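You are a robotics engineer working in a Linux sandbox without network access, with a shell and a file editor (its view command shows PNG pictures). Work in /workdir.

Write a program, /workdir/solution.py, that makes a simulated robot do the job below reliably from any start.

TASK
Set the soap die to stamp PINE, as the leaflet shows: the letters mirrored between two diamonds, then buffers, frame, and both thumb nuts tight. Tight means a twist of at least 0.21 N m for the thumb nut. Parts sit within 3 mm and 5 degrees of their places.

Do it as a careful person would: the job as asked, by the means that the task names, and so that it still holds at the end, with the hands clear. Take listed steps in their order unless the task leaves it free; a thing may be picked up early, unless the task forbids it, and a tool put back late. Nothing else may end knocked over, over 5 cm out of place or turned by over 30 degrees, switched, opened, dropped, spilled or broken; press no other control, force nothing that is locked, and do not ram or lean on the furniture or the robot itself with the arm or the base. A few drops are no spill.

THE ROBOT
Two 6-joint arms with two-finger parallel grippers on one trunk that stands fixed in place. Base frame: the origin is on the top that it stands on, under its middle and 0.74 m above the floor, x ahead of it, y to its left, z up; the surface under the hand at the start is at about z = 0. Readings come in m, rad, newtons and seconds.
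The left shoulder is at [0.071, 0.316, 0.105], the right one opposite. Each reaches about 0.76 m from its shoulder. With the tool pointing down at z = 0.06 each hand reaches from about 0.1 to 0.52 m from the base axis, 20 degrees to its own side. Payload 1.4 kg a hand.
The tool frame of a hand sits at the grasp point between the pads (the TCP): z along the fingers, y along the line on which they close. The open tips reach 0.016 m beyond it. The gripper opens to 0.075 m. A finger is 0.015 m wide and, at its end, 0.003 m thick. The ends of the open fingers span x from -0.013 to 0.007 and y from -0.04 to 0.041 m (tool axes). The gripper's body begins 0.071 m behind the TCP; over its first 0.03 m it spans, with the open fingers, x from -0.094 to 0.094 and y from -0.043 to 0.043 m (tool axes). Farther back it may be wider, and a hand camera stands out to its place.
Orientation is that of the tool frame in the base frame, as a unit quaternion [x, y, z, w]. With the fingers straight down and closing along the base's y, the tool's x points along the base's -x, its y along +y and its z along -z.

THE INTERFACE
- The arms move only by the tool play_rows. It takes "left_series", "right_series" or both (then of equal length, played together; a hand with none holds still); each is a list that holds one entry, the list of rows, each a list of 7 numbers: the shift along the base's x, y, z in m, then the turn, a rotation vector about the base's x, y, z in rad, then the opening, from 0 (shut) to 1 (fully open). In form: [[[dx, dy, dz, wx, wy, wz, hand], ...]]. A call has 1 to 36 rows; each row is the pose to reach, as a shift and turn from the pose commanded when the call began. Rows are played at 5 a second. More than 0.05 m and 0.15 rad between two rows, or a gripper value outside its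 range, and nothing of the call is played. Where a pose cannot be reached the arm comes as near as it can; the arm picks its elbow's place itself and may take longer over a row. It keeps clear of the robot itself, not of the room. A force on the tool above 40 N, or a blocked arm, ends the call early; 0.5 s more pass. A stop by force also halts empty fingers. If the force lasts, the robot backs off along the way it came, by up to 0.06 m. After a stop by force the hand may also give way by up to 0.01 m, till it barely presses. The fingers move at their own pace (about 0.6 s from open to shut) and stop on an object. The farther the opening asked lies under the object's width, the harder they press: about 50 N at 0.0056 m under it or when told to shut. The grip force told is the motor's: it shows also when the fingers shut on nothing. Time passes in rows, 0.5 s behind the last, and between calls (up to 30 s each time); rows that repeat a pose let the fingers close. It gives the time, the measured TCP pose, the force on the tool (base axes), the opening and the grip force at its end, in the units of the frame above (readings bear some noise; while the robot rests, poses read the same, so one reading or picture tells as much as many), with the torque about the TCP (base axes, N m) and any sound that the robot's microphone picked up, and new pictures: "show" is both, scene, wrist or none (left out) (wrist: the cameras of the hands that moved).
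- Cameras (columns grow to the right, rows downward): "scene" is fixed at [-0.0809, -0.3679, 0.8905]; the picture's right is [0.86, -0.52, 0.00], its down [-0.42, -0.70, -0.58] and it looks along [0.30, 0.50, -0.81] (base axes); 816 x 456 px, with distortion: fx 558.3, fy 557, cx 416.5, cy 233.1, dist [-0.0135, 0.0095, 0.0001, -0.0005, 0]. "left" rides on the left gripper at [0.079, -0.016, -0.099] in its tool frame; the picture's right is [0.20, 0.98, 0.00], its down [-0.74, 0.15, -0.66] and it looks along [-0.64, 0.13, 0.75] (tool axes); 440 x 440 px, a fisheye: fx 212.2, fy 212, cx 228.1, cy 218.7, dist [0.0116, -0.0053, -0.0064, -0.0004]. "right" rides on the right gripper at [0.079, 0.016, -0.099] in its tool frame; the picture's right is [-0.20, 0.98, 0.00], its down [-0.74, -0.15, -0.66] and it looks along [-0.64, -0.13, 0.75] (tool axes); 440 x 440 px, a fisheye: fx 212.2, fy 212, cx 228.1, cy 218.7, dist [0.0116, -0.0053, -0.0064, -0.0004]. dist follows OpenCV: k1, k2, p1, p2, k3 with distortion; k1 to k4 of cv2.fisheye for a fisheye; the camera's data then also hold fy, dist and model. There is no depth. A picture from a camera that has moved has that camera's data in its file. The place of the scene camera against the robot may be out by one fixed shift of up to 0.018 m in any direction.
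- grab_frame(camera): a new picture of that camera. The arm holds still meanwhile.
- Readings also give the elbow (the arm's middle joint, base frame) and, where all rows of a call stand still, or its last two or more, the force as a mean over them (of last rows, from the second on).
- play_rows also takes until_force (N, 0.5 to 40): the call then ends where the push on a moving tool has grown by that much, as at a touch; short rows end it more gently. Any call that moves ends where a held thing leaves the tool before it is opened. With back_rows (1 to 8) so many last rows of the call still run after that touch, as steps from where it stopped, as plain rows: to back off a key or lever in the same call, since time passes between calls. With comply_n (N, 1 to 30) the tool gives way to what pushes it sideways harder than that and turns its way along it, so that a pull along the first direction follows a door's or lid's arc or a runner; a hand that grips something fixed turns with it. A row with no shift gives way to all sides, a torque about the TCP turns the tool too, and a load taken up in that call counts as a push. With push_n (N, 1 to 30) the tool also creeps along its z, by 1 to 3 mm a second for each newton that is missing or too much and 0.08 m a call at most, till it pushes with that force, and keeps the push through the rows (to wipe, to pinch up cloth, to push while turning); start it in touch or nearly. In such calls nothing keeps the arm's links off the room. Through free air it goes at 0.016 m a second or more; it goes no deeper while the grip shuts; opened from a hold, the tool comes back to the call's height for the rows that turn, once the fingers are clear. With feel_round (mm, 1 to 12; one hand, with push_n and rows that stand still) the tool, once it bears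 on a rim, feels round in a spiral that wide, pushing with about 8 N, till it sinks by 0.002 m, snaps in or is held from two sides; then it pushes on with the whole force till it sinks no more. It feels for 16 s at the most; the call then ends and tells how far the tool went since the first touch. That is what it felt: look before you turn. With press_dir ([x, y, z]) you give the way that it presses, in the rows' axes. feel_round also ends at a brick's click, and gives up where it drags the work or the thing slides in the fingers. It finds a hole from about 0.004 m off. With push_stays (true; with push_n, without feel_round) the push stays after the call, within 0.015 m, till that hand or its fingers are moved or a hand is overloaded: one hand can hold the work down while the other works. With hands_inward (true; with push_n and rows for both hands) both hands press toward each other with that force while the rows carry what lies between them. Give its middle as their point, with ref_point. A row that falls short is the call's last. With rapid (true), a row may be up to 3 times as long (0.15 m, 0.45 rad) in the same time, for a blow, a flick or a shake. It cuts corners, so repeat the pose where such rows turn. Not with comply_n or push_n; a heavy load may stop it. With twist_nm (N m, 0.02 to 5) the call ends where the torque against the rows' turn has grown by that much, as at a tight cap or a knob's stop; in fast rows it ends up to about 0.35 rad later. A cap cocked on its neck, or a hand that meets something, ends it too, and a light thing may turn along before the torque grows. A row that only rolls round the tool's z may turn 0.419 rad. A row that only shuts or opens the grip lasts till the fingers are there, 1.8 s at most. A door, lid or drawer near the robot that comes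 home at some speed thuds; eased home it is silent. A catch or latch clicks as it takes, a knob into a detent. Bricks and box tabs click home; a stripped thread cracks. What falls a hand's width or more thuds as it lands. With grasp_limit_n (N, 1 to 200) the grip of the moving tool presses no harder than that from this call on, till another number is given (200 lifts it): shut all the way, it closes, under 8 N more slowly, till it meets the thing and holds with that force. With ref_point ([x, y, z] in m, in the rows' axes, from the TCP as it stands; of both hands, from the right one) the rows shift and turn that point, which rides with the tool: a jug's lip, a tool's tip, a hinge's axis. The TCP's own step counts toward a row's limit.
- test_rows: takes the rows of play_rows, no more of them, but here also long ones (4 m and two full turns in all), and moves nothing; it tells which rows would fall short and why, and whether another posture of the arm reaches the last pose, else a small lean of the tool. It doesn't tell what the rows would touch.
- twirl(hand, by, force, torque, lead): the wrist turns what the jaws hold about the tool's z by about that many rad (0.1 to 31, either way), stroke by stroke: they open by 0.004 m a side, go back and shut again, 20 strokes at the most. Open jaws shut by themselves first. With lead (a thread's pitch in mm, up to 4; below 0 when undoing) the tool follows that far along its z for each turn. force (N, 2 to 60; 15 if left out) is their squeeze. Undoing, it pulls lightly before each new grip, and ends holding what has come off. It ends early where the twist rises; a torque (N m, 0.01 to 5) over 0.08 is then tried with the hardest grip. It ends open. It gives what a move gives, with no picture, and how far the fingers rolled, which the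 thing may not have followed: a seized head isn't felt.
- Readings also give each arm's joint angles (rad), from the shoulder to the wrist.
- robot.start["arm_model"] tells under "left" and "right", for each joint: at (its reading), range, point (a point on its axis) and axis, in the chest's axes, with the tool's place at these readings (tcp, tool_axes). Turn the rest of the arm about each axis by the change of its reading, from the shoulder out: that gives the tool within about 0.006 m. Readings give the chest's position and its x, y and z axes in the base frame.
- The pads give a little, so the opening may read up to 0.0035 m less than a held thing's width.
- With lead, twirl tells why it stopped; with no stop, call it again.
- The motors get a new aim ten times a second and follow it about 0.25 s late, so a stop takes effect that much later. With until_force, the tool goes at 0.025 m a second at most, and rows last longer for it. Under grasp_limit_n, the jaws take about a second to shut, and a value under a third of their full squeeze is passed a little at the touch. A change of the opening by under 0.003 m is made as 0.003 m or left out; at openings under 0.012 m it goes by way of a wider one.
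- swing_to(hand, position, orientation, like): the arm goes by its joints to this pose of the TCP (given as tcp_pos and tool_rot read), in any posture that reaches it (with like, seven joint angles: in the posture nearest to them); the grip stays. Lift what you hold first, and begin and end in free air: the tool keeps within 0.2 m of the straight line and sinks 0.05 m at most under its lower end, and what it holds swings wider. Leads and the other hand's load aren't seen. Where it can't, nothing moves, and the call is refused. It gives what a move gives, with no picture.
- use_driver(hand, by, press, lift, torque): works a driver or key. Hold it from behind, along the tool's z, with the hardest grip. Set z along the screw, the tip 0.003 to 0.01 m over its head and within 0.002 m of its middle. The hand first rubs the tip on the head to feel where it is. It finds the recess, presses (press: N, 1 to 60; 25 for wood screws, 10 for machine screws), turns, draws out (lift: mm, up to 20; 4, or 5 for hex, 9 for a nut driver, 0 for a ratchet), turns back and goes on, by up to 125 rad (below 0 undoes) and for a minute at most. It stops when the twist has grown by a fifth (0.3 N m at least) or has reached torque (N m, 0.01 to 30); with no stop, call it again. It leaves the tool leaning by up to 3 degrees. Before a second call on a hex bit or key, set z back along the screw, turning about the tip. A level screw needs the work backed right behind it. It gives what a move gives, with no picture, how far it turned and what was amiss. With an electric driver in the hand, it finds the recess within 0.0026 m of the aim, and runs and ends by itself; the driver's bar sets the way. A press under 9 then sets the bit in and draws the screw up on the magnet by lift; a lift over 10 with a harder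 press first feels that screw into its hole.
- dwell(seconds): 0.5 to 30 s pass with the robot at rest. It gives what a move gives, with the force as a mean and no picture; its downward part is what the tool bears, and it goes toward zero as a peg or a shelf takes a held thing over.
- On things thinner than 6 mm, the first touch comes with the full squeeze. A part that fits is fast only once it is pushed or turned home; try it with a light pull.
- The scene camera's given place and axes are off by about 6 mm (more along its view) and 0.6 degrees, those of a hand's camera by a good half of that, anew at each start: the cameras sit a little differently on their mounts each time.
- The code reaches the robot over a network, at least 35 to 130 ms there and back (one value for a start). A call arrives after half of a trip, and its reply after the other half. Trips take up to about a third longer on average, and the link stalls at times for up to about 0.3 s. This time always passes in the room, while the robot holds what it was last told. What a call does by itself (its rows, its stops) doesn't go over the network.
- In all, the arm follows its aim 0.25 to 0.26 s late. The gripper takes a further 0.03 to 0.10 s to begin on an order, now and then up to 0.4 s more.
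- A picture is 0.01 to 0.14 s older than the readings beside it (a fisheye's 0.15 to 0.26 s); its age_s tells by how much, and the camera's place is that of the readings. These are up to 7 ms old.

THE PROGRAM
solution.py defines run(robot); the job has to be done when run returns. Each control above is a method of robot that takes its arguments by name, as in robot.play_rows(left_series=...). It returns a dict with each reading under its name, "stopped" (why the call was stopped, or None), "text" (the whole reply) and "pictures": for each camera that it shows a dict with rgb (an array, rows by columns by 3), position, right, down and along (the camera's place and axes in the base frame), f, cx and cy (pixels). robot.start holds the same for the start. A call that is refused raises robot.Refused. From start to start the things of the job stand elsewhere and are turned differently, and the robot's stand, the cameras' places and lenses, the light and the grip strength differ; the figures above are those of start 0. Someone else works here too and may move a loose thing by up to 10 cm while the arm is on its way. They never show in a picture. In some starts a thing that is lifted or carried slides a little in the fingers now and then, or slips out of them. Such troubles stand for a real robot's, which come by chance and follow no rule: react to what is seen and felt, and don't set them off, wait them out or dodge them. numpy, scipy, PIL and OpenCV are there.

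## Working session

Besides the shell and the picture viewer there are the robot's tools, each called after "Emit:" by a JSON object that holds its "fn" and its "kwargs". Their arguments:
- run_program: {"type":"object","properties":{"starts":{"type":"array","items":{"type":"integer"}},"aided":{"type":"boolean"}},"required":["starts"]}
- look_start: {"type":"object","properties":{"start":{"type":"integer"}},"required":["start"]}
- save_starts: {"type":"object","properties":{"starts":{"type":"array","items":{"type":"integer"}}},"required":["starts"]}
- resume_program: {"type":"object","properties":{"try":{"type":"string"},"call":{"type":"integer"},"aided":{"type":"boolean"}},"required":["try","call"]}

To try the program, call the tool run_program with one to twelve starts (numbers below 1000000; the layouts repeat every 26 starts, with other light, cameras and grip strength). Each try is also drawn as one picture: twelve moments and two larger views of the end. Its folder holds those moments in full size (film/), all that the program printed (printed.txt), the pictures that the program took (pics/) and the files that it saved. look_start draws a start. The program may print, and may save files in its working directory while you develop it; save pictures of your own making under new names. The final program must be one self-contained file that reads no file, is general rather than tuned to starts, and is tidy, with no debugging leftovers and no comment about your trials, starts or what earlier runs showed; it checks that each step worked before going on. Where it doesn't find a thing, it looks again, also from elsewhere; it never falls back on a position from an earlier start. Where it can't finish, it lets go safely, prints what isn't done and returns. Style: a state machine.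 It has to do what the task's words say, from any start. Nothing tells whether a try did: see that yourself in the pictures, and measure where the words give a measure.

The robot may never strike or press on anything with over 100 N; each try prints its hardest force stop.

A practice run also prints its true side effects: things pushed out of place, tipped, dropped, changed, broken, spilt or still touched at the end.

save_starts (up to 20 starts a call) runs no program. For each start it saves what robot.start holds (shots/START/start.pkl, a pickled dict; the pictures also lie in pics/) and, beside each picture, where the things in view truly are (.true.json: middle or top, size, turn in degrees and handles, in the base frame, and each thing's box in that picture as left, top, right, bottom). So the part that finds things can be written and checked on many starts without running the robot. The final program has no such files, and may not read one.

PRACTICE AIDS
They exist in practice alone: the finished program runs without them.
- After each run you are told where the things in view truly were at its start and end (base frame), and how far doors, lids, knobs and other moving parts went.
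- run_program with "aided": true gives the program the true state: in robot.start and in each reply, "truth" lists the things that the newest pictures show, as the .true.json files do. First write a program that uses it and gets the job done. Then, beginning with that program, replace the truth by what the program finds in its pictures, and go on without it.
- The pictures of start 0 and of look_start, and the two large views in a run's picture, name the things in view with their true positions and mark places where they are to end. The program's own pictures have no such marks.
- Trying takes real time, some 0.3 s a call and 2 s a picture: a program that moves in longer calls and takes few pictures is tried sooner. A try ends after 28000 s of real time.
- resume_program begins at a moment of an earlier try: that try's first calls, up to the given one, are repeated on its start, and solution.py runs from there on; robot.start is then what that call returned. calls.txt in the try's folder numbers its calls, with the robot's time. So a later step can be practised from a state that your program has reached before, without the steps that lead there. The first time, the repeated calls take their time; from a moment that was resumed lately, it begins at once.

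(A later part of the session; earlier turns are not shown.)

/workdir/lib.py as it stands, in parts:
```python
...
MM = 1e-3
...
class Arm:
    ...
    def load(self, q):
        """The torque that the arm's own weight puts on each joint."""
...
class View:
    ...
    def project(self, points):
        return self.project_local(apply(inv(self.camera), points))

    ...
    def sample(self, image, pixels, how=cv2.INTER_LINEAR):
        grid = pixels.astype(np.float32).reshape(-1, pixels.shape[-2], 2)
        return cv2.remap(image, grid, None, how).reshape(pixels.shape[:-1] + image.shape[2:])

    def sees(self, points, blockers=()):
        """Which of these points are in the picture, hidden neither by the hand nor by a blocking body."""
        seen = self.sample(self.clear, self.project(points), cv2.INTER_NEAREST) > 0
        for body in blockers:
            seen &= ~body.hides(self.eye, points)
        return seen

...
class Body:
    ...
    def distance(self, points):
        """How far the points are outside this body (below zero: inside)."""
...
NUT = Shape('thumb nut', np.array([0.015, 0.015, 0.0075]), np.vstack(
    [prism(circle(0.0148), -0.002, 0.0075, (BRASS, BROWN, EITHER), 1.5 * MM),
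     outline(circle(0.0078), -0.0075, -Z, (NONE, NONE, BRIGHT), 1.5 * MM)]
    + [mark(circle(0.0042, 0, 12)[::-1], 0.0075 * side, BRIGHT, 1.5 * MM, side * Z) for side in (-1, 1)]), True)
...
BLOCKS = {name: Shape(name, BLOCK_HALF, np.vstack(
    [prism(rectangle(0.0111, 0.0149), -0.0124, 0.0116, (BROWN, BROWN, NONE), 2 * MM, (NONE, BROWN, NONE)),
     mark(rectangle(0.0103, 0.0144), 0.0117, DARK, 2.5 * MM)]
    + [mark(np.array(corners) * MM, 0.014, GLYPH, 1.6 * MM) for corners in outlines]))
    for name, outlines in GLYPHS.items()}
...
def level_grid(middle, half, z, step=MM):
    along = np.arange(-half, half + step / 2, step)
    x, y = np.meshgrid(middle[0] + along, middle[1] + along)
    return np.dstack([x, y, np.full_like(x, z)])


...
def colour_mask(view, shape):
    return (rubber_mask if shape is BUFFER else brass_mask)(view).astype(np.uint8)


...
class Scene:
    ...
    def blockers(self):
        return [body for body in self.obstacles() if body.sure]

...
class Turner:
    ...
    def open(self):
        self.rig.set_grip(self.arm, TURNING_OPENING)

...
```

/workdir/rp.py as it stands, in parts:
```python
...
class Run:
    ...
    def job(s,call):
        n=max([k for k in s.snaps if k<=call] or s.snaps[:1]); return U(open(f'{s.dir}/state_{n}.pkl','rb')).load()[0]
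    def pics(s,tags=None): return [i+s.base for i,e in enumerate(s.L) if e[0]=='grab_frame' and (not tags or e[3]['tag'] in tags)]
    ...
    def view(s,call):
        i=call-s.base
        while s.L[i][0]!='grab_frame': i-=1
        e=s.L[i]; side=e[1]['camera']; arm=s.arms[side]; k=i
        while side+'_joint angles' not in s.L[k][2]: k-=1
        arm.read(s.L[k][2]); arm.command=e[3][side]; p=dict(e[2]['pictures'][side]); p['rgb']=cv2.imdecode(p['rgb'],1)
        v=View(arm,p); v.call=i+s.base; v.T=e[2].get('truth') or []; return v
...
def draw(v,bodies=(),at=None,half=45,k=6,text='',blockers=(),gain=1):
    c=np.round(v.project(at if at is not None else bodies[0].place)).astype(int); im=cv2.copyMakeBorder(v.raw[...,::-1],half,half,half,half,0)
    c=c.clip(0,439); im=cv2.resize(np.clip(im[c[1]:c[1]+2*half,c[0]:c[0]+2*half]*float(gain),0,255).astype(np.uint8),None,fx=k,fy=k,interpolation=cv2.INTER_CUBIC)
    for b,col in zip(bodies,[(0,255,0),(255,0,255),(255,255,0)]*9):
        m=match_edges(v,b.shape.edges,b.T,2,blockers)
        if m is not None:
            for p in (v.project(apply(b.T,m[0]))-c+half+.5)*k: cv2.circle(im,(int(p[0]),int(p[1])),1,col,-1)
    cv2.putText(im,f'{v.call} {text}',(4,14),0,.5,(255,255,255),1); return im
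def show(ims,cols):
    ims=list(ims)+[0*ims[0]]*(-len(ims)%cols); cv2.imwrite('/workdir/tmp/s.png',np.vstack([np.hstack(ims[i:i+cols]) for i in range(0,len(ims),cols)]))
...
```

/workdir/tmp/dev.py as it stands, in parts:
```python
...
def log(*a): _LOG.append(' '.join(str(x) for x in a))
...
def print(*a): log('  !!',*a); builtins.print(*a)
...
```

Emit:
{"fn": "run_program", "kwargs": {"starts": [52,55,57,65,66,74,76,77], "aided": true}}

```text
start 52: the program ran to its end; ended at 668 s after 445 calls; force stops 0; side effects: none; picture: runs/028_start52/film.png
truly, at the start (base frame, m): letter n type block middle [0.224, 0.458, 0.019], turned -64.0 degrees; diamond type block middle [0.246, 0.406, 0.019], turned -69.0 degrees; letter p type block middle [0.268, 0.355, 0.019], turned 111.0 degrees; letter e type block middle [0.303, 0.431, 0.019], turned -71.0 degrees; letter i type block middle [0.325, 0.379, 0.019], turned -66.0 degrees; diamond type block middle [0.382, 0.404, 0.019], turned -63.0 degrees; die frame middle [0.366, -0.193, 0.017], turned -81.0 degrees; rubber buffer middle [0.256, -0.008, 0.011], turned 4.0 degrees; rubber buffer middle [0.227, -0.092, 0.014], turned -123.0 degrees; thumb nut middle [0.196, -0.139, 0.016], turned -123.0 degrees; thumb nut middle [0.166, -0.186, 0.016], turned -123.0 degrees; letter l type block middle [0.281, 0.482, 0.019], turned -65.0 degrees; frame rest middle [0.366, -0.193, 0.007], turned -81.0 degrees; letter t type block middle [0.338, 0.507, 0.019], turned 114.0 degrees; type tray middle [0.303, 0.431, 0.006], turned -67.0 degrees; letter h type block middle [0.36, 0.455, 0.019], turned -70.0 degrees
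truly, at the end (base frame, m): letter n type block middle [0.32, 0.163, 0.026], turned -89.0 degrees; diamond type block middle [0.32, 0.085, 0.026], turned -90.0 degrees; letter p type block middle [0.32, 0.111, 0.026], turned -90.0 degrees; letter e type block middle [0.32, 0.189, 0.026], turned -89.0 degrees; letter i type block middle [0.32, 0.137, 0.026], turned -90.0 degrees; diamond type block middle [0.32, 0.215, 0.026], turned -90.0 degrees; die frame middle [0.244, 0.157, 0.003], turned -86.0 degrees; rubber buffer middle [0.32, 0.25, 0.026], turned 132.0 degrees; rubber buffer middle [0.32, 0.051, 0.026], turned -120.0 degrees; thumb nut middle [0.196, -0.139, 0.016], turned -123.0 degrees; thumb nut middle [0.166, -0.186, 0.016], turned -123.0 degrees; letter l type block middle [0.281, 0.482, 0.019], turned -65.0 degrees; type tray middle [0.303, 0.431, 0.006], turned -67.0 degrees; letter h type block middle [0.36, 0.455, 0.019], turned -70.0 degrees; letter t type block middle [0.338, 0.507, 0.019], turned 114.0 degrees; frame rest middle [0.366, -0.193, 0.007], turned -81.0 degrees
P in pocket 5: the part is not where it was
N in pocket 3: the part has slipped out
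E in pocket 2: the part is not where it was
frame: the part has slipped out
frame: there is no way to take the part
frame: there is no way to take the part
frame: there is no way to take the part
frame: there is no way to take the part
frame: there is no way to take the part
frame: there is no way to take the part
frame: there is no way to take the part
frame: there is no way to take the part
frame: there is no way to take the part
frame: there is no way to take the part
frame: there is no way to take the part
Not done: frame, left thumb nut, right thumb nut, tightening the left thumb nut, tightening the right thumb nut.

start 55: the program ran to its end; ended at 986 s after 683 calls; force stops 0; side effects: none; picture: runs/028_start55/film.png
truly, at the start (base frame, m): letter n type block middle [0.28, 0.147, 0.019], turned -91.0 degrees; diamond type block middle [0.275, 0.091, 0.019], turned -96.0 degrees; letter p type block middle [0.271, 0.036, 0.019], turned 84.0 degrees; letter e type block middle [0.337, 0.087, 0.019], turned -98.0 degrees; letter i type block middle [0.333, 0.031, 0.019], turned -93.0 degrees; diamond type block middle [0.395, 0.026, 0.019], turned -90.0 degrees; die frame middle [0.375, -0.605, 0.017], turned -74.0 degrees; rubber buffer middle [0.231, -0.451, 0.014], turned -87.0 degrees; rubber buffer middle [0.234, -0.507, 0.014], turned -87.0 degrees; thumb nut middle [0.237, -0.563, 0.016], turned -87.0 degrees; thumb nut middle [0.24, -0.619, 0.016], turned -87.0 degrees; peg board middle [0.236, -0.535, 0.008], turned -87.0 degrees; letter t type block middle [0.403, 0.138, 0.019], turned 87.0 degrees; letter l type block middle [0.341, 0.143, 0.019], turned -92.0 degrees; letter h type block middle [0.399, 0.082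, 0.019], turned -97.0 degrees; type tray middle [0.337, 0.087, 0.006], turned -94.0 degrees
truly, at the end (base frame, m): letter n type block middle [0.32, -0.237, 0.026], turned -90.0 degrees; diamond type block middle [0.313, -0.317, 0.033], turned -49.0 degrees; letter p type block middle [0.32, -0.289, 0.026], turned -90.0 degrees; letter e type block middle [0.32, -0.211, 0.026], turned -91.0 degrees; letter i type block middle [0.32, -0.263, 0.026], turned -90.0 degrees; diamond type block middle [0.32, -0.185, 0.026], turned -91.0 degrees; die frame middle [0.375, -0.605, 0.017], turned -74.0 degrees; rubber buffer middle [0.231, -0.451, 0.014], turned -87.0 degrees; rubber buffer middle [0.234, -0.507, 0.014], turned -87.0 degrees; thumb nut middle [0.237, -0.563, 0.016], turned -87.0 degrees; thumb nut middle [0.24, -0.619, 0.016], turned -87.0 degrees; peg board middle [0.236, -0.535, 0.008], turned -87.0 degrees; frame rest middle [0.375, -0.605, 0.007], turned -74.0 degrees; letter l type block middle [0.341, 0.143, 0.019], turned -92.0 degrees; letter t type block middle [0.403, 0.138, 0.019], turned 87.0 degrees; type tray middle [0.337, 0.087, 0.006], turned -94.0 degrees
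P in pocket 5: the part is not where it was
diamond in pocket 6: the part has slipped out
diamond in pocket 6: the part is not to be seen
diamond in pocket 6: the part is not to be seen
diamond in pocket 6: the part is not to be seen
diamond in pocket 6: the part is not to be seen
Not done: diamond in pocket 6, left buffer, right buffer, frame, left thumb nut, right thumb nut, tightening the left thumb nut, tightening the right thumb nut.

start 57: the program ran to its end; ended at 914 s after 616 calls; force stops 0; side effects: none; picture: runs/028_start57/film.png
truly, at the start (base frame, m): letter n type block middle [0.196, 0.653, 0.019], turned -122.0 degrees; diamond type block middle [0.164, 0.607, 0.019], turned -127.0 degrees; letter p type block middle [0.132, 0.561, 0.019], turned 53.0 degrees; letter e type block middle [0.215, 0.571, 0.019], turned -129.0 degrees; letter i type block middle [0.183, 0.525, 0.019], turned -124.0 degrees; diamond type block middle [0.234, 0.49, 0.019], turned -121.0 degrees; die frame middle [0.447, -0.058, 0.017], turned -86.0 degrees; rubber buffer middle [0.228, 0.002, 0.014], turned -74.0 degrees; rubber buffer middle [0.243, -0.052, 0.014], turned -74.0 degrees; thumb nut middle [0.259, -0.106, 0.016], turned -74.0 degrees; thumb nut middle [0.266, -0.182, 0.016], turned 110.0 degrees; frame rest middle [0.447, -0.058, 0.007], turned -86.0 degrees; herb soap bar middle [0.65, -0.27, 0.018], turned -82.0 degrees; soap die leaflet middle [0.621, 0.112, 0.133], turned -93.0 degrees; peg board middle [0.251, -0.079, 0.008], turned -74.0 degrees; letter h type block middle [0.266, 0.536, 0.019], turned -128.0 degrees
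truly, at the end (base frame, m): letter p type block middle [0.32, 0.211, 0.026], turned -91.0 degrees; letter e type block middle [0.215, 0.571, 0.019], turned -129.0 degrees; letter i type block middle [0.316, 0.242, 0.033], turned -103.0 degrees; diamond type block middle [0.234, 0.49, 0.019], turned -121.0 degrees; die frame middle [0.447, -0.058, 0.017], turned -86.0 degrees; rubber buffer middle [0.228, 0.002, 0.014], turned -74.0 degrees; rubber buffer middle [0.243, -0.052, 0.014], turned -74.0 degrees; thumb nut middle [0.259, -0.106, 0.016], turned -74.0 degrees; thumb nut middle [0.266, -0.182, 0.016], turned 110.0 degrees; letter h type block middle [0.266, 0.536, 0.019], turned -128.0 degrees; type tray middle [0.215, 0.571, 0.006], turned -125.0 degrees; letter t type block middle [0.298, 0.582, 0.019], turned 56.0 degrees; letter l type block middle [0.247, 0.617, 0.019], turned -123.0 degrees; peg board middle [0.251, -0.079, 0.008], turned -74.0 degrees; frame rest middle [0.447, -0.058, 0.007], turned -86.0 degrees; herb soap bar middle [0.65, -0.27, 0.018], turned -82.0 degrees
P in pocket 5: the part is not where it was
I in pocket 4: the part has slipped out
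I in pocket 4: the part is not to be seen
I in pocket 4: the part is not to be seen
I in pocket 4: the part is not to be seen
I in pocket 4: the part is not to be seen
Not done: I in pocket 4, N in pocket 3, E in pocket 2, diamond in pocket 1, diamond in pocket 6, left buffer, right buffer, frame, left thumb nut, right thumb nut, tightening the left thumb nut, tightening the right thumb nut.

start 65: the program ran to its end; ended at 1359 s after 956 calls; force stops 0; side effects: none; picture: runs/028_start65/film.png
truly, at the start (base frame, m): letter n type block middle [0.157, 0.58, 0.019], turned -86.0 degrees; diamond type block middle [0.159, 0.524, 0.019], turned -91.0 degrees; letter p type block middle [0.16, 0.468, 0.019], turned 89.0 degrees; letter e type block middle [0.221, 0.525, 0.019], turned -93.0 degrees; letter i type block middle [0.222, 0.469, 0.019], turned -88.0 degrees; diamond type block middle [0.284, 0.471, 0.019], turned -85.0 degrees; die frame middle [0.501, 0.013, 0.017], turned -58.0 degrees; rubber buffer middle [0.231, 0.103, 0.014], turned -89.0 degrees; rubber buffer middle [0.232, 0.047, 0.014], turned -89.0 degrees; thumb nut middle [0.232, -0.009, 0.016], turned -89.0 degrees; thumb nut middle [0.215, -0.069, 0.016], turned -17.0 degrees; soap die leaflet middle [0.585, 0.372, 0.133], turned -96.0 degrees; letter h type block middle [0.283, 0.527, 0.019], turned -92.0 degrees; herb soap bar middle [0.65, -0.27, 0.018], turned -82.0 degrees; type tray middle [0.221, 0.525, 0.006], turned -89.0 degrees; frame rest middle [0.501, 0.013, 0.007], turned -58.0 degrees
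truly, at the end (base frame, m): letter n type block middle [0.32, 0.263, 0.026], turned -90.0 degrees; diamond type block middle [0.32, 0.185, 0.026], turned -90.0 degrees; letter p type block middle [0.32, 0.211, 0.026], turned -90.0 degrees; letter e type block middle [0.32, 0.289, 0.026], turned -90.0 degrees; letter i type block middle [0.32, 0.237, 0.026], turned -90.0 degrees; diamond type block middle [0.32, 0.315, 0.026], turned -90.0 degrees; die frame middle [0.32, 0.25, 0.035], turned -90.0 degrees; thumb nut middle [0.32, 0.35, 0.046], turned 54.0 degrees; thumb nut middle [0.32, 0.15, 0.046], turned -6.0 degrees; letter h type block middle [0.283, 0.527, 0.019], turned -92.0 degrees; type tray middle [0.221, 0.525, 0.006], turned -89.0 degrees; letter l type block middle [0.219, 0.581, 0.019], turned -87.0 degrees; letter t type block middle [0.281, 0.583, 0.019], turned 92.0 degrees; soap die leaflet middle [0.585, 0.372, 0.133], turned -96.0 degrees; peg board middle [0.233, 0.019, 0.008], turned -89.0 degrees; herb soap bar middle [0.65, -0.27, 0.018], turned -82.0 degrees
P in pocket 5: the part is not where it was
I in pocket 4: the part has slipped out
left buffer: the part is not where it was
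frame: the part has slipped out
left thumb nut: the part has slipped out
The die is set, and both thumb nuts are tight.

start 66: the program ran to its end; ended at 735 s after 494 calls; force stops 0; side effects: none; picture: runs/028_start66/film.png
truly, at the start (base frame, m): letter n type block middle [0.119, 0.074, 0.019], turned -25.0 degrees; diamond type block middle [0.168, 0.047, 0.019], turned -30.0 degrees; letter p type block middle [0.218, 0.021, 0.019], turned 150.0 degrees; letter e type block middle [0.198, 0.102, 0.019], turned -32.0 degrees; letter i type block middle [0.247, 0.076, 0.019], turned -27.0 degrees; diamond type block middle [0.276, 0.13, 0.019], turned -24.0 degrees; die frame middle [0.636, -0.33, 0.017], turned -51.0 degrees; rubber buffer middle [0.37, -0.349, 0.014], turned 46.0 degrees; rubber buffer middle [0.421, -0.354, 0.014], turned -58.0 degrees; thumb nut middle [0.491, -0.382, 0.016], turned -12.0 degrees; thumb nut middle [0.546, -0.393, 0.016], turned -12.0 degrees; peg board middle [0.463, -0.376, 0.008], turned -12.0 degrees; letter h type block middle [0.227, 0.157, 0.019], turned -31.0 degrees; letter t type block middle [0.177, 0.183, 0.019], turned 153.0 degrees; frame rest middle [0.636, -0.33, 0.007], turned -51.0 degrees; tall cup middle [0.226, 0.509, 0.048], turned -45.0 degrees
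truly, at the end (base frame, m): letter n type block middle [0.359, -0.118, 0.026], turned -45.0 degrees; diamond type block middle [0.322, -0.082, 0.026], turned -45.0 degrees; letter p type block middle [0.395, -0.155, 0.026], turned -45.0 degrees; letter e type block middle [0.34, -0.1, 0.026], turned -45.0 degrees; letter i type block middle [0.377, -0.137, 0.026], turned -44.0 degrees; diamond type block middle [0.414, -0.173, 0.026], turned -45.0 degrees; die frame middle [0.411, -0.071, 0.003], turned -45.0 degrees; rubber buffer middle [0.297, -0.057, 0.026], turned 154.0 degrees; rubber buffer middle [0.438, -0.198, 0.026], turned -76.0 degrees; thumb nut middle [0.491, -0.382, 0.016], turned -12.0 degrees; thumb nut middle [0.546, -0.393, 0.016], turned -12.0 degrees; tall cup middle [0.226, 0.509, 0.048], turned -45.0 degrees; peg board middle [0.464, -0.376, 0.008], turned -12.0 degrees; letter t type block middle [0.177, 0.183, 0.019], turned 153.0 degrees; letter h type block middle [0.227, 0.157, 0.019], turned -31.0 degrees; letter l type block middle [0.148, 0.128, 0.019], turned -26.0 degrees
P in pocket 5: the part is not where it was
P in pocket 5: the part has slipped out
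left buffer: the part is not where it was
frame: the part has slipped out
frame: there is no way to take the part
frame: there is no way to take the part
frame: there is no way to take the part
frame: there is no way to take the part
frame: there is no way to take the part
frame: there is no way to take the part
frame: there is no way to take the part
frame: there is no way to take the part
frame: there is no way to take the part
frame: there is no way to take the part
frame: there is no way to take the part
Not done: frame, left thumb nut, right thumb nut, tightening the left thumb nut, tightening the right thumb nut.

start 74: the program ran to its end; ended at 1272 s after 854 calls; force stops 0; side effects: none; picture: runs/028_start74/film.png
truly, at the start (base frame, m): letter n type block middle [0.142, -0.004, 0.019], turned -54.0 degrees; diamond type block middle [0.173, -0.052, 0.019], turned -59.0 degrees; letter p type block middle [0.203, -0.099, 0.019], turned 121.0 degrees; letter e type block middle [0.225, -0.018, 0.019], turned -61.0 degrees; letter i type block middle [0.255, -0.065, 0.019], turned -56.0 degrees; diamond type block middle [0.307, -0.031, 0.019], turned -53.0 degrees; die frame middle [0.432, -0.567, 0.017], turned -101.0 degrees; rubber buffer middle [0.173, -0.478, 0.014], turned -66.0 degrees; rubber buffer middle [0.196, -0.529, 0.014], turned -66.0 degrees; thumb nut middle [0.218, -0.58, 0.016], turned -66.0 degrees; thumb nut middle [0.235, -0.644, 0.016], turned -49.0 degrees; soap die leaflet middle [0.607, -0.259, 0.133], turned -89.0 degrees; tall cup middle [0.67, 0.3, 0.048], turned -90.0 degrees; letter t type block middle [0.247, 0.063, 0.019], turned 124.0 degrees; frame rest middle [0.432, -0.567, 0.007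], turned -101.0 degrees; letter h type block middle [0.277, 0.016, 0.019], turned -60.0 degrees
truly, at the end (base frame, m): letter n type block middle [0.32, -0.237, 0.026], turned -90.0 degrees; diamond type block middle [0.319, -0.314, 0.033], turned -84.0 degrees; letter p type block middle [0.32, -0.289, 0.026], turned -90.0 degrees; letter e type block middle [0.32, -0.211, 0.026], turned -90.0 degrees; letter i type block middle [0.32, -0.263, 0.026], turned -90.0 degrees; diamond type block middle [0.32, -0.185, 0.026], turned -91.0 degrees; die frame middle [0.432, -0.567, 0.017], turned -101.0 degrees; rubber buffer middle [0.173, -0.478, 0.014], turned -66.0 degrees; rubber buffer middle [0.196, -0.529, 0.014], turned -66.0 degrees; thumb nut middle [0.218, -0.58, 0.016], turned -66.0 degrees; thumb nut middle [0.235, -0.644, 0.016], turned -49.0 degrees; peg board middle [0.207, -0.554, 0.008], turned -66.0 degrees; frame rest middle [0.432, -0.567, 0.007], turned -101.0 degrees; letter t type block middle [0.247, 0.063, 0.019], turned 124.0 degrees; soap die leaflet middle [0.607, -0.259, 0.133], turned -89.0 degrees; letter l type block middle [0.195, 0.029, 0.019], turned -55.0 degrees
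P in pocket 5: the part is not where it was
P in pocket 5: stopped in row 6 (right hand): the held thing left the tool; the commanded pose is now the measured one
diamond in pocket 6: the part has slipped out
diamond in pocket 6: the part is not to be seen
diamond in pocket 6: the part is not to be seen
diamond in pocket 6: the part is not to be seen
diamond in pocket 6: the part is not to be seen
Not done: diamond in pocket 6, left buffer, right buffer, frame, left thumb nut, right thumb nut, tightening the left thumb nut, tightening the right thumb nut.

start 76: the program ran to its end; ended at 668 s after 440 calls; force stops 0; side effects: none; picture: runs/028_start76/film.png
truly, at the start (base frame, m): letter n type block middle [0.19, 0.476, 0.019], turned -67.0 degrees; diamond type block middle [0.209, 0.423, 0.019], turned -72.0 degrees; letter p type block middle [0.228, 0.371, 0.019], turned 108.0 degrees; letter e type block middle [0.267, 0.445, 0.019], turned -74.0 degrees; letter i type block middle [0.287, 0.392, 0.019], turned -69.0 degrees; diamond type block middle [0.345, 0.413, 0.019], turned -66.0 degrees; die frame middle [0.372, -0.195, 0.017], turned -101.0 degrees; rubber buffer middle [0.26, -0.063, 0.014], turned -90.0 degrees; rubber buffer middle [0.26, -0.119, 0.014], turned -90.0 degrees; thumb nut middle [0.245, -0.211, 0.016], turned 71.0 degrees; thumb nut middle [0.182, -0.157, 0.008], turned 77.0 degrees; frame rest middle [0.372, -0.195, 0.007], turned -101.0 degrees; letter l type block middle [0.248, 0.497, 0.019], turned -68.0 degrees; letter t type block middle [0.306, 0.519, 0.019], turned 111.0 degrees; type tray middle [0.267, 0.445, 0.006], turned -70.0 degrees; letter h type block middle [0.326, 0.466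, 0.019], turned -73.0 degrees
truly, at the end (base frame, m): letter n type block middle [0.32, 0.163, 0.026], turned -90.0 degrees; diamond type block middle [0.32, 0.085, 0.026], turned -90.0 degrees; letter p type block middle [0.32, 0.111, 0.026], turned -90.0 degrees; letter e type block middle [0.32, 0.189, 0.026], turned -90.0 degrees; letter i type block middle [0.32, 0.137, 0.026], turned -90.0 degrees; diamond type block middle [0.32, 0.215, 0.026], turned -89.0 degrees; die frame middle [0.222, -0.138, 0.02], turned -97.0 degrees; rubber buffer middle [0.32, 0.25, 0.026], turned 36.0 degrees; thumb nut middle [0.234, -0.21, 0.015], turned 103.0 degrees; thumb nut middle [0.181, -0.157, 0.008], turned 74.0 degrees; type tray middle [0.267, 0.445, 0.006], turned -70.0 degrees; letter l type block middle [0.248, 0.497, 0.019], turned -68.0 degrees; letter h type block middle [0.326, 0.466, 0.019], turned -73.0 degrees; letter t type block middle [0.306, 0.519, 0.019], turned 111.0 degrees; frame rest middle [0.371, -0.195, 0.007], turned -101.0 degrees; peg board middle [0.261, -0.148, 0.008], turned -89.0 degrees
P in pocket 5: the part is not where it was
N in pocket 3: the part has slipped out
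frame: the part has slipped out
frame: there is no way to take the part
frame: there is no way to take the part
frame: there is no way to take the part
frame: there is no way to take the part
frame: there is no way to take the part
frame: there is no way to take the part
frame: there is no way to take the part
frame: there is no way to take the part
frame: there is no way to take the part
frame: there is no way to take the part
frame: there is no way to take the part
Not done: frame, left thumb nut, right thumb nut, tightening the left thumb nut, tightening the right thumb nut.

start 77: the program ran to its end; ended at 880 s after 602 calls; force stops 0; side effects: none; picture: runs/028_start77/film.png
truly, at the start (base frame, m): letter n type block middle [0.207, 0.103, 0.019], turned -121.0 degrees; diamond type block middle [0.176, 0.057, 0.019], turned -126.0 degrees; letter p type block middle [0.145, 0.01, 0.019], turned 54.0 degrees; letter e type block middle [0.228, 0.022, 0.019], turned -128.0 degrees; letter i type block middle [0.197, -0.024, 0.019], turned -123.0 degrees; diamond type block middle [0.248, -0.059, 0.019], turned -120.0 degrees; die frame middle [0.435, -0.559, 0.017], turned -89.0 degrees; rubber buffer middle [0.221, -0.432, 0.014], turned -121.0 degrees; rubber buffer middle [0.192, -0.48, 0.014], turned -121.0 degrees; thumb nut middle [0.163, -0.528, 0.016], turned -121.0 degrees; thumb nut middle [0.134, -0.576, 0.016], turned -121.0 degrees; soap die leaflet middle [0.571, -0.165, 0.133], turned -92.0 degrees; tall cup middle [0.67, 0.3, 0.048], turned -90.0 degrees; letter l type block middle [0.259, 0.069, 0.019], turned -122.0 degrees; frame rest middle [0.435, -0.559, 0.007], turned -89.0 degrees; letter t type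 block middle [0.31, 0.035, 0.019], turned 57.0 degrees
truly, at the end (base frame, m): letter n type block middle [0.32, -0.21, 0.028], turned -90.0 degrees; letter p type block middle [0.32, -0.289, 0.026], turned -90.0 degrees; letter e type block middle [0.228, 0.022, 0.019], turned -128.0 degrees; letter i type block middle [0.32, -0.263, 0.026], turned -90.0 degrees; diamond type block middle [0.248, -0.059, 0.019], turned -120.0 degrees; die frame middle [0.435, -0.559, 0.017], turned -89.0 degrees; rubber buffer middle [0.221, -0.432, 0.014], turned -121.0 degrees; rubber buffer middle [0.192, -0.48, 0.014], turned -121.0 degrees; thumb nut middle [0.163, -0.528, 0.016], turned -121.0 degrees; thumb nut middle [0.134, -0.576, 0.016], turned -121.0 degrees; peg board middle [0.177, -0.504, 0.008], turned -121.0 degrees; frame rest middle [0.435, -0.559, 0.007], turned -89.0 degrees; letter l type block middle [0.259, 0.069, 0.019], turned -122.0 degrees; letter t type block middle [0.31, 0.035, 0.019], turned 57.0 degrees; type tray middle [0.228, 0.022, 0.006], turned -124.0 degrees; soap die leaflet middle [0.571, -0.165, 0.133], turned -92.0 degrees
P in pocket 5: the part is not where it was
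N in pocket 3: the part has slipped out
N in pocket 3: the part is not to be seen
N in pocket 3: there is no way to take the part
N in pocket 3: there is no way to take the part
N in pocket 3: the part is not to be seen
N in pocket 3: there is no way to take the part
N in pocket 3: there is no way to take the part
N in pocket 3: the part is not to be seen
Not done: N in pocket 3, E in pocket 2, diamond in pocket 1, diamond in pocket 6, left buffer, right buffer, frame, left thumb nut, right thumb nut, tightening the left thumb nut, tightening the right thumb nut.
```

```bash
cd /workdir
for s in 55 57 74 77 52 66 76; do echo == $s; grep -vE "  held|dab|felt" runs/028_start$s/log.txt | awk '/DROP/{c++; last=NR} {l[NR]=$0} END{for(i=last;i<last+11;i++) print l[i]}' | cut -c1-170; done
```

```text
== 55
DROP diamond in pocket 6 [313,-332,81]
  !! diamond in pocket 6: the part has slipped out
262 409s diamond i carry FAILED 0.86/73 off -0.2 -0.4 0.3 -0.5 -0.1 0.0
262 409s diamond i recover 
265 415s diamond i search ['[311,-325,16]']
283 437s diamond i examine diamond [310,-319,27] lean 69 0.32/292 [([313, -317, 33], -49.0, 58)]
  !! diamond in pocket 6: the part is not to be seen
367 554s diamond i search FAILED 0.70/100 off 1.1 -0.5 2.6 2.9 -1.8 -0.8
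367 554s diamond i recover 
370 556s diamond i search ['[310,-326,16]']
388 578s diamond i examine diamond [310,-320,25] lean 75 0.33/250 [([313, -317, 33], -49.0, 58)]
== 57
DROP I in pocket 4 [317,234,81]
  !! I in pocket 4: the part has slipped out
122 202s I in pock carry FAILED 0.83/78 off 0.1 0.1 -0.3 -0.3 0.2 0.0
122 202s I in pock recover 
146 244s I in pock search ['[316,247,16]']
164 269s I in pock examine I [314,246,28] lean 96 0.23/386 [([316, 242, 33], -103.0, 42)]
  !! I in pocket 4: the part is not to be seen
243 377s I in pock search FAILED 0.82/176 off 1.4 4.2 -0.1 -0.3 -0.1 0.3
243 377s I in pock recover 
268 419s I in pock search ['[316,247,16]']
286 444s I in pock examine I [316,244,30] lean 84 0.40/406 [([316, 242, 33], -103.0, 42)]
== 74
DROP diamond in pocket 6 [316,-323,84]
  !! diamond in pocket 6: the part has slipped out
273 409s diamond i carry FAILED 0.91/71 off 0.2 -0.1 0.2 0.1 -0.1 -0.0
273 409s diamond i recover 
282 425s diamond i search ['[323,-319,16]']
300 450s diamond i examine diamond [319,-317,23] lean 20 0.18/338 [([319, -314, 33], -84.0, 33)]
324 489s diamond i search ['[309,-317,16]']
342 512s diamond i examine diamond [319,-317,21] lean 9 0.22/370 [([319, -314, 33], -84.0, 33)]
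  !! diamond in pocket 6: the part is not to be seen
424 635s diamond i search FAILED 0.48/122 off 0.6 -4.3 -1.8 2.3 1.1 -0.2
424 635s diamond i recover 
== 77
DROP N in pocket 3 [311,-237,82]
  !! N in pocket 3: the part has slipped out
148 240s N in pock carry FAILED 0.69/105 off -0.5 -0.9 1.1 -0.0 -0.1 -0.1
148 240s N in pock recover 
151 246s N in pock search ['[320,-209,16]']
169 267s N in pock examine N [324,-200,16] lean 6 0.12/572 [([320, -210, 28], -90.0, 90)]
  !! N in pocket 3: the part is not to be seen
253 387s N in pock search FAILED 0.87/90 off -9.7 0.7 -0.0 -0.0 0.0 -0.6
253 387s N in pock recover 
256 390s N in pock search ['[322,-210,16]']
274 412s N in pock examine N [320,-208,27] lean 86 0.51/336 [([320, -210, 28], -90.0, 90)]
== 52
DROP frame [319,149,79]
  !! frame: the part has slipped out
409 629s frame carry FAILED 0.78/302 off -0.3 -0.1 -0.2 0.2 -0.5 0.1
409 629s frame recover 
414 642s frame search ['[245,157,3]']
  !! frame: there is no way to take the part
414 642s frame plan FAILED 0.88/336 off -0.1 0.0 -0.4 0.2 -0.0 -0.0
414 642s frame recover 
417 645s frame search ['[244,158,3]']
  !! frame: there is no way to take the part
417 645s frame plan FAILED 0.85/331 off 0.0 -0.1 -0.1 0.3 -0.2 -0.0
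== 66
DROP frame [383,-101,66]
  !! frame: the part has slipped out
460 702s frame carry FAILED 0.77/257 off 0.5 -0.3 -1.4 0.8 0.3 0.1
460 702s frame recover 
463 708s frame search ['[413,-70,3]']
  !! frame: there is no way to take the part
463 708s frame plan FAILED 0.68/338 off -0.2 -0.2 -0.2 0.3 -0.1 0.1
463 708s frame recover 
466 711s frame search ['[412,-69,3]']
  !! frame: there is no way to take the part
466 711s frame plan FAILED 0.68/338 off -0.0 -0.1 -0.2 0.3 -0.1 0.1
== 76
DROP frame [227,-132,98]
  !! frame: the part has slipped out
373 577s frame carry FAILED 0.73/304 off -0.1 -0.1 0.2 0.1 -0.2 0.1
373 577s frame recover 
379 585s frame search ['[223,-137,21]']
  !! frame: there is no way to take the part
379 585s frame plan FAILED 0.69/338 off -1.5 4.9 4.7 -5.7 -38.0 0.1
379 585s frame recover 
385 593s frame search ['[223,-138,21]']
  !! frame: there is no way to take the part
385 593s frame plan FAILED 0.69/338 off -1.7 4.0 4.7 -5.5 -37.3 0.2
```

```bash
cd /workdir && cat > tmp/b1.py <<'E'
from rp import *
ims=[]
for run,call,at in (('028_start55',283,(313,-317,33)),('028_start57',164,(316,242,33)),('028_start74',300,(319,-314,33)),('028_start77',169,(320,-210,28))):
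    r=Run(run); r.j=r.job(call); r.arms={a.side:a for a in r.j.rig.arms}
    for p in [p for p in r.pics() if p<=call][-6:]:
        v=r.view(p); ims.append(draw(v,[],np.array(at)*1e-3,half=50,k=2,text=run[-2:],gain=1.3))
show(ims,6)
E
./py tmp/b1.py
```

```text
(no output)
```

View /workdir/tmp/s.png

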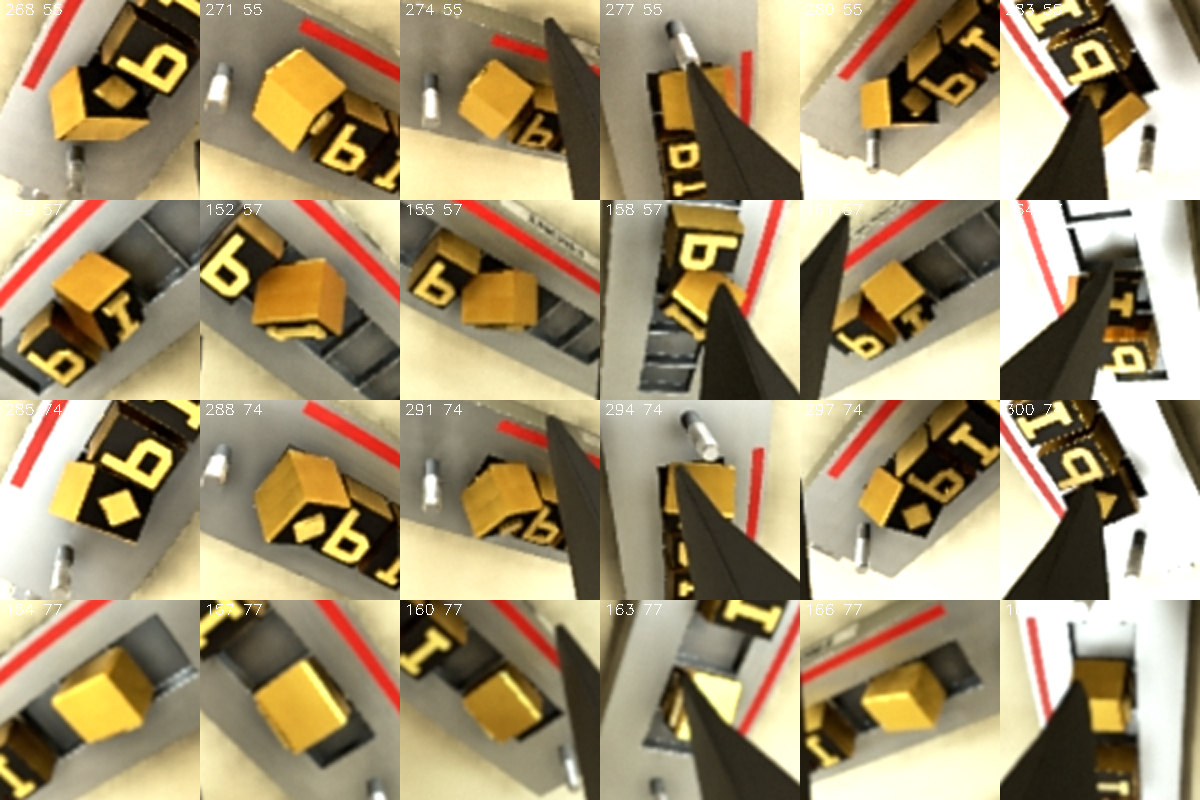

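```bash
cd /workdir && cat > tmp/sl.py <<'E'
import pickle,glob,os,numpy as np
n=0;w=0
for d in sorted(glob.glob('/workdir/runs/02[0-8]_start*')):
    if not os.path.exists(d+'/log.pkl'): continue
    L=pickle.load(open(d+'/log.pkl','rb')); n+=1; hit=False; lifts=0
    for i,e in enumerate(L):
        st=e[2].get('stopped')
        if e[3] and e[3]['tag']=='grasp' and 'grasp_limit_n' in e[1]: g=i; lifts+=1
        if st and 'left the tool' in st and e[3]['tag'] not in('start_thread','run_down','tighten','reach_nut'):
            side='left' if 'left hand' in st else 'right'; p=np.array(e[2][side+'_tcp_pos']); p0=np.array(L[g][2][side+'_tcp_pos'])
            print(os.path.basename(d),i,e[3]['tag'],'lift#',lifts,'t %.1f'%(e[2]['time_s']-L[g][2]['time_s']),'d %.0f dz %.0f'%(np.linalg.norm((p-p0)[:2])*1e3,(p-p0)[2]*1e3),'w',L[g][2][side+'_opening'],(p*1e3).round()); hit=True
    w+=hit
print(n,w)
E
./py tmp/sl.py
```

```text
021_start14 89 grasp lift# 2 t 1.9 d 3 dz 60 w 0.0294 [250.  56.  94.]
023_start14 288 carry lift# 8 t 6.2 d 181 dz 72 w 0.0191 [ 254. -207.  103.]
023_start14 378 carry lift# 11 t 4.7 d 184 dz 105 w 0.0534 [ 414. -288.  131.]
023_start18 266 grasp lift# 7 t 1.9 d 2 dz 56 w 0.0295 [323. 163.  88.]
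024_start1 324 carry lift# 9 t 4.9 d 205 dz 72 w 0.0536 [ 221. -433.  100.]
024_start9 119 grasp lift# 2 t 1.6 d 1 dz 45 w 0.0293 [312. 404.  77.]
025_start20 428 grasp lift# 12 t 1.5 d 2 dz 44 w 0.0288 [ 155. -119.   70.]
025_start20 450 grasp lift# 13 t 2.1 d 2 dz 68 w 0.0288 [ 152. -114.   94.]
026_start35 314 carry lift# 10 t 6.7 d 81 dz 62 w 0.02 [169.  79. 100.]
027_start52 432 grasp lift# 12 t 1.7 d 2 dz 52 w 0.0295 [193.  -0.  85.]
027_start52 959 grasp lift# 29 t 1.8 d 3 dz 70 w 0.0289 [ 291. -171.   94.]
027_start66 143 carry lift# 3 t 6.2 d 408 dz 68 w 0.0294 [ 311. -302.  106.]
027_start66 180 carry lift# 4 t 4.7 d 130 dz 86 w 0.0294 [ 274. -252.  102.]
027_start76 197 carry lift# 5 t 6.7 d 267 dz 73 w 0.0294 [224. 176. 108.]
027_start76 327 grasp lift# 9 t 1.6 d 1 dz 44 w 0.0294 [210. 426.  81.]
027_start77 138 grasp lift# 3 t 1.8 d 1 dz 55 w 0.0293 [217.  86.  90.]
027_start77 155 grasp lift# 4 t 2.3 d 1 dz 59 w 0.0293 [219.  86.  93.]
027_start77 272 carry lift# 8 t 6.2 d 361 dz 53 w 0.0215 [ 360. -431.   89.]
028_start74 84 grasp lift# 1 t 1.7 d 2 dz 49 w 0.0294 [ 208. -105.   86.]
73 12
```

```bash
cd /workdir
cat > tmp/b2.py <<'E'
from rp import *
import os
cases=[]
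for d in sorted(glob.glob('/workdir/runs/02[78]_start*')):
    name=os.path.basename(d); seen=set()
    for l in open(d+'/log.txt'):
        m=re.match(r'(\d+) .*examine (\w+) \[(.*?)\] lean (\d+) (\S+) \[\(\[(.*?)\], (\S+), (\d+)',l)
        if m and m[2] in BLOCKS and int(m[5].split('/')[1])>240:
            cases.append((name,int(m[1]),m[2],np.array(eval(m[6]))*1e-3,int(m[8]),m[5]))
pickle.dump(cases,open('/workdir/tmp/fallen.pkl','wb'))
def middle(views,near,blockers):
    grid=np.array([level_grid(near,0.02,z,2*MM) for z in np.arange(0.008,0.057,0.002)])
    pts=grid.reshape(-1,41//2+1,3)
    depth=np.array([np.minimum(v.sample(cv2.distanceTransform(colour_mask(v,NUT),cv2.DIST_L2,5),v.project(pts)),12) for v in views]).reshape(len(views),-1)
    seen=np.array([v.sees(pts) for v in views]).reshape(len(views),-1); P=grid.reshape(-1,3)
    free=np.min([b.distance(P) for b in blockers],0)>.004
    out=[]
    s=depth.sum(0)*free; out.append(P[np.argmax(s)]); out.append(P[s>.8*s.max()].mean(0))
    s2=((depth>0)&seen).sum(0)-2*((depth==0)&seen).sum(0); s2=np.where(free,s2,-99); out.append(P[s2>=s2.max()-1].mean(0))
    return out,np.sort(depth[:,np.argmax(s)]).round().astype(int)
last=None
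for name,call,g,c,tilt,f in cases:
    if (name,tuple(c))==last: continue
    last=(name,tuple(c))
    r=Run(name); r.j=r.job(call); r.arms={a.side:a for a in r.j.rig.arms}
    views=[r.view(p) for p in [p for p in r.pics() if p<=call][-6:]]
    bl=[b for b in r.j.scene.blockers() if b.shape is not BLOCKS[g] or b in r.j.scene.seated]
    o,d=middle(views,c+[.005,-.006,0],bl); print(name,call,g,(c*1e3).round(),tilt,f,*[((x-c)*1e3).round().astype(int) for x in o],d)
E
./py tmp/b2.py
```

```text
028_start52 167 N [320. 201.  31.] 90 0.69/409 [ 7 -2  1] [2 1 3] [9 0 3] [ 0  7 12 12 12 12]
028_start52 197 N [170.  11.  14.] 0 0.91/300 [21 -2 34] [16 -2 29] [ 0 -1 24] [ 0  0  0  7  7 12]
028_start55 283 diamond [ 313. -317.   33.] 58 0.32/292 [-9 -8  3] [-6 -6  4] [  1 -11  -1] [ 0  1  8  8 12 12]
028_start57 164 I [316. 242.  33.] 42 0.23/386 [-3  0 -3] [-2  1 -1] [6 2 3] [ 0  0  5  7  8 11]
028_start65 139 I [347. 258.  34.] 0 0.81/595 [  5 -10  -4] [ 3 -9 -5] [ 6 -4  4] [0 2 3 6 7 7]
028_start66 113 P [ 368. -179.   35.] 90 0.60/548 [-3 -2 13] [-2 -1 13] [0 0 9] [ 0  5  8  9 12 12]
028_start66 136 P [156. -98.  14.] 0 0.83/272 [ 5 14 -4] [ 4 12  8] [-1  6 12] [0 0 0 4 5 5]
028_start74 300 diamond [ 319. -314.   33.] 33 0.18/338 [-9 -6  3] [-9 -5  0] [-6 -7  0] [ 0  5  6  7 10 12]
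028_start76 158 N [308. 160.  34.] 0 0.83/282 [-3  2 16] [-1 -1 15] [ 3 -3  8] [0 0 6 6 7 7]
028_start77 169 N [ 320. -210.   28.] 90 0.12/572 [ 1  8 -2] [0 1 4] [ 2 -2  6] [ 0 10 12 12 12 12]
```

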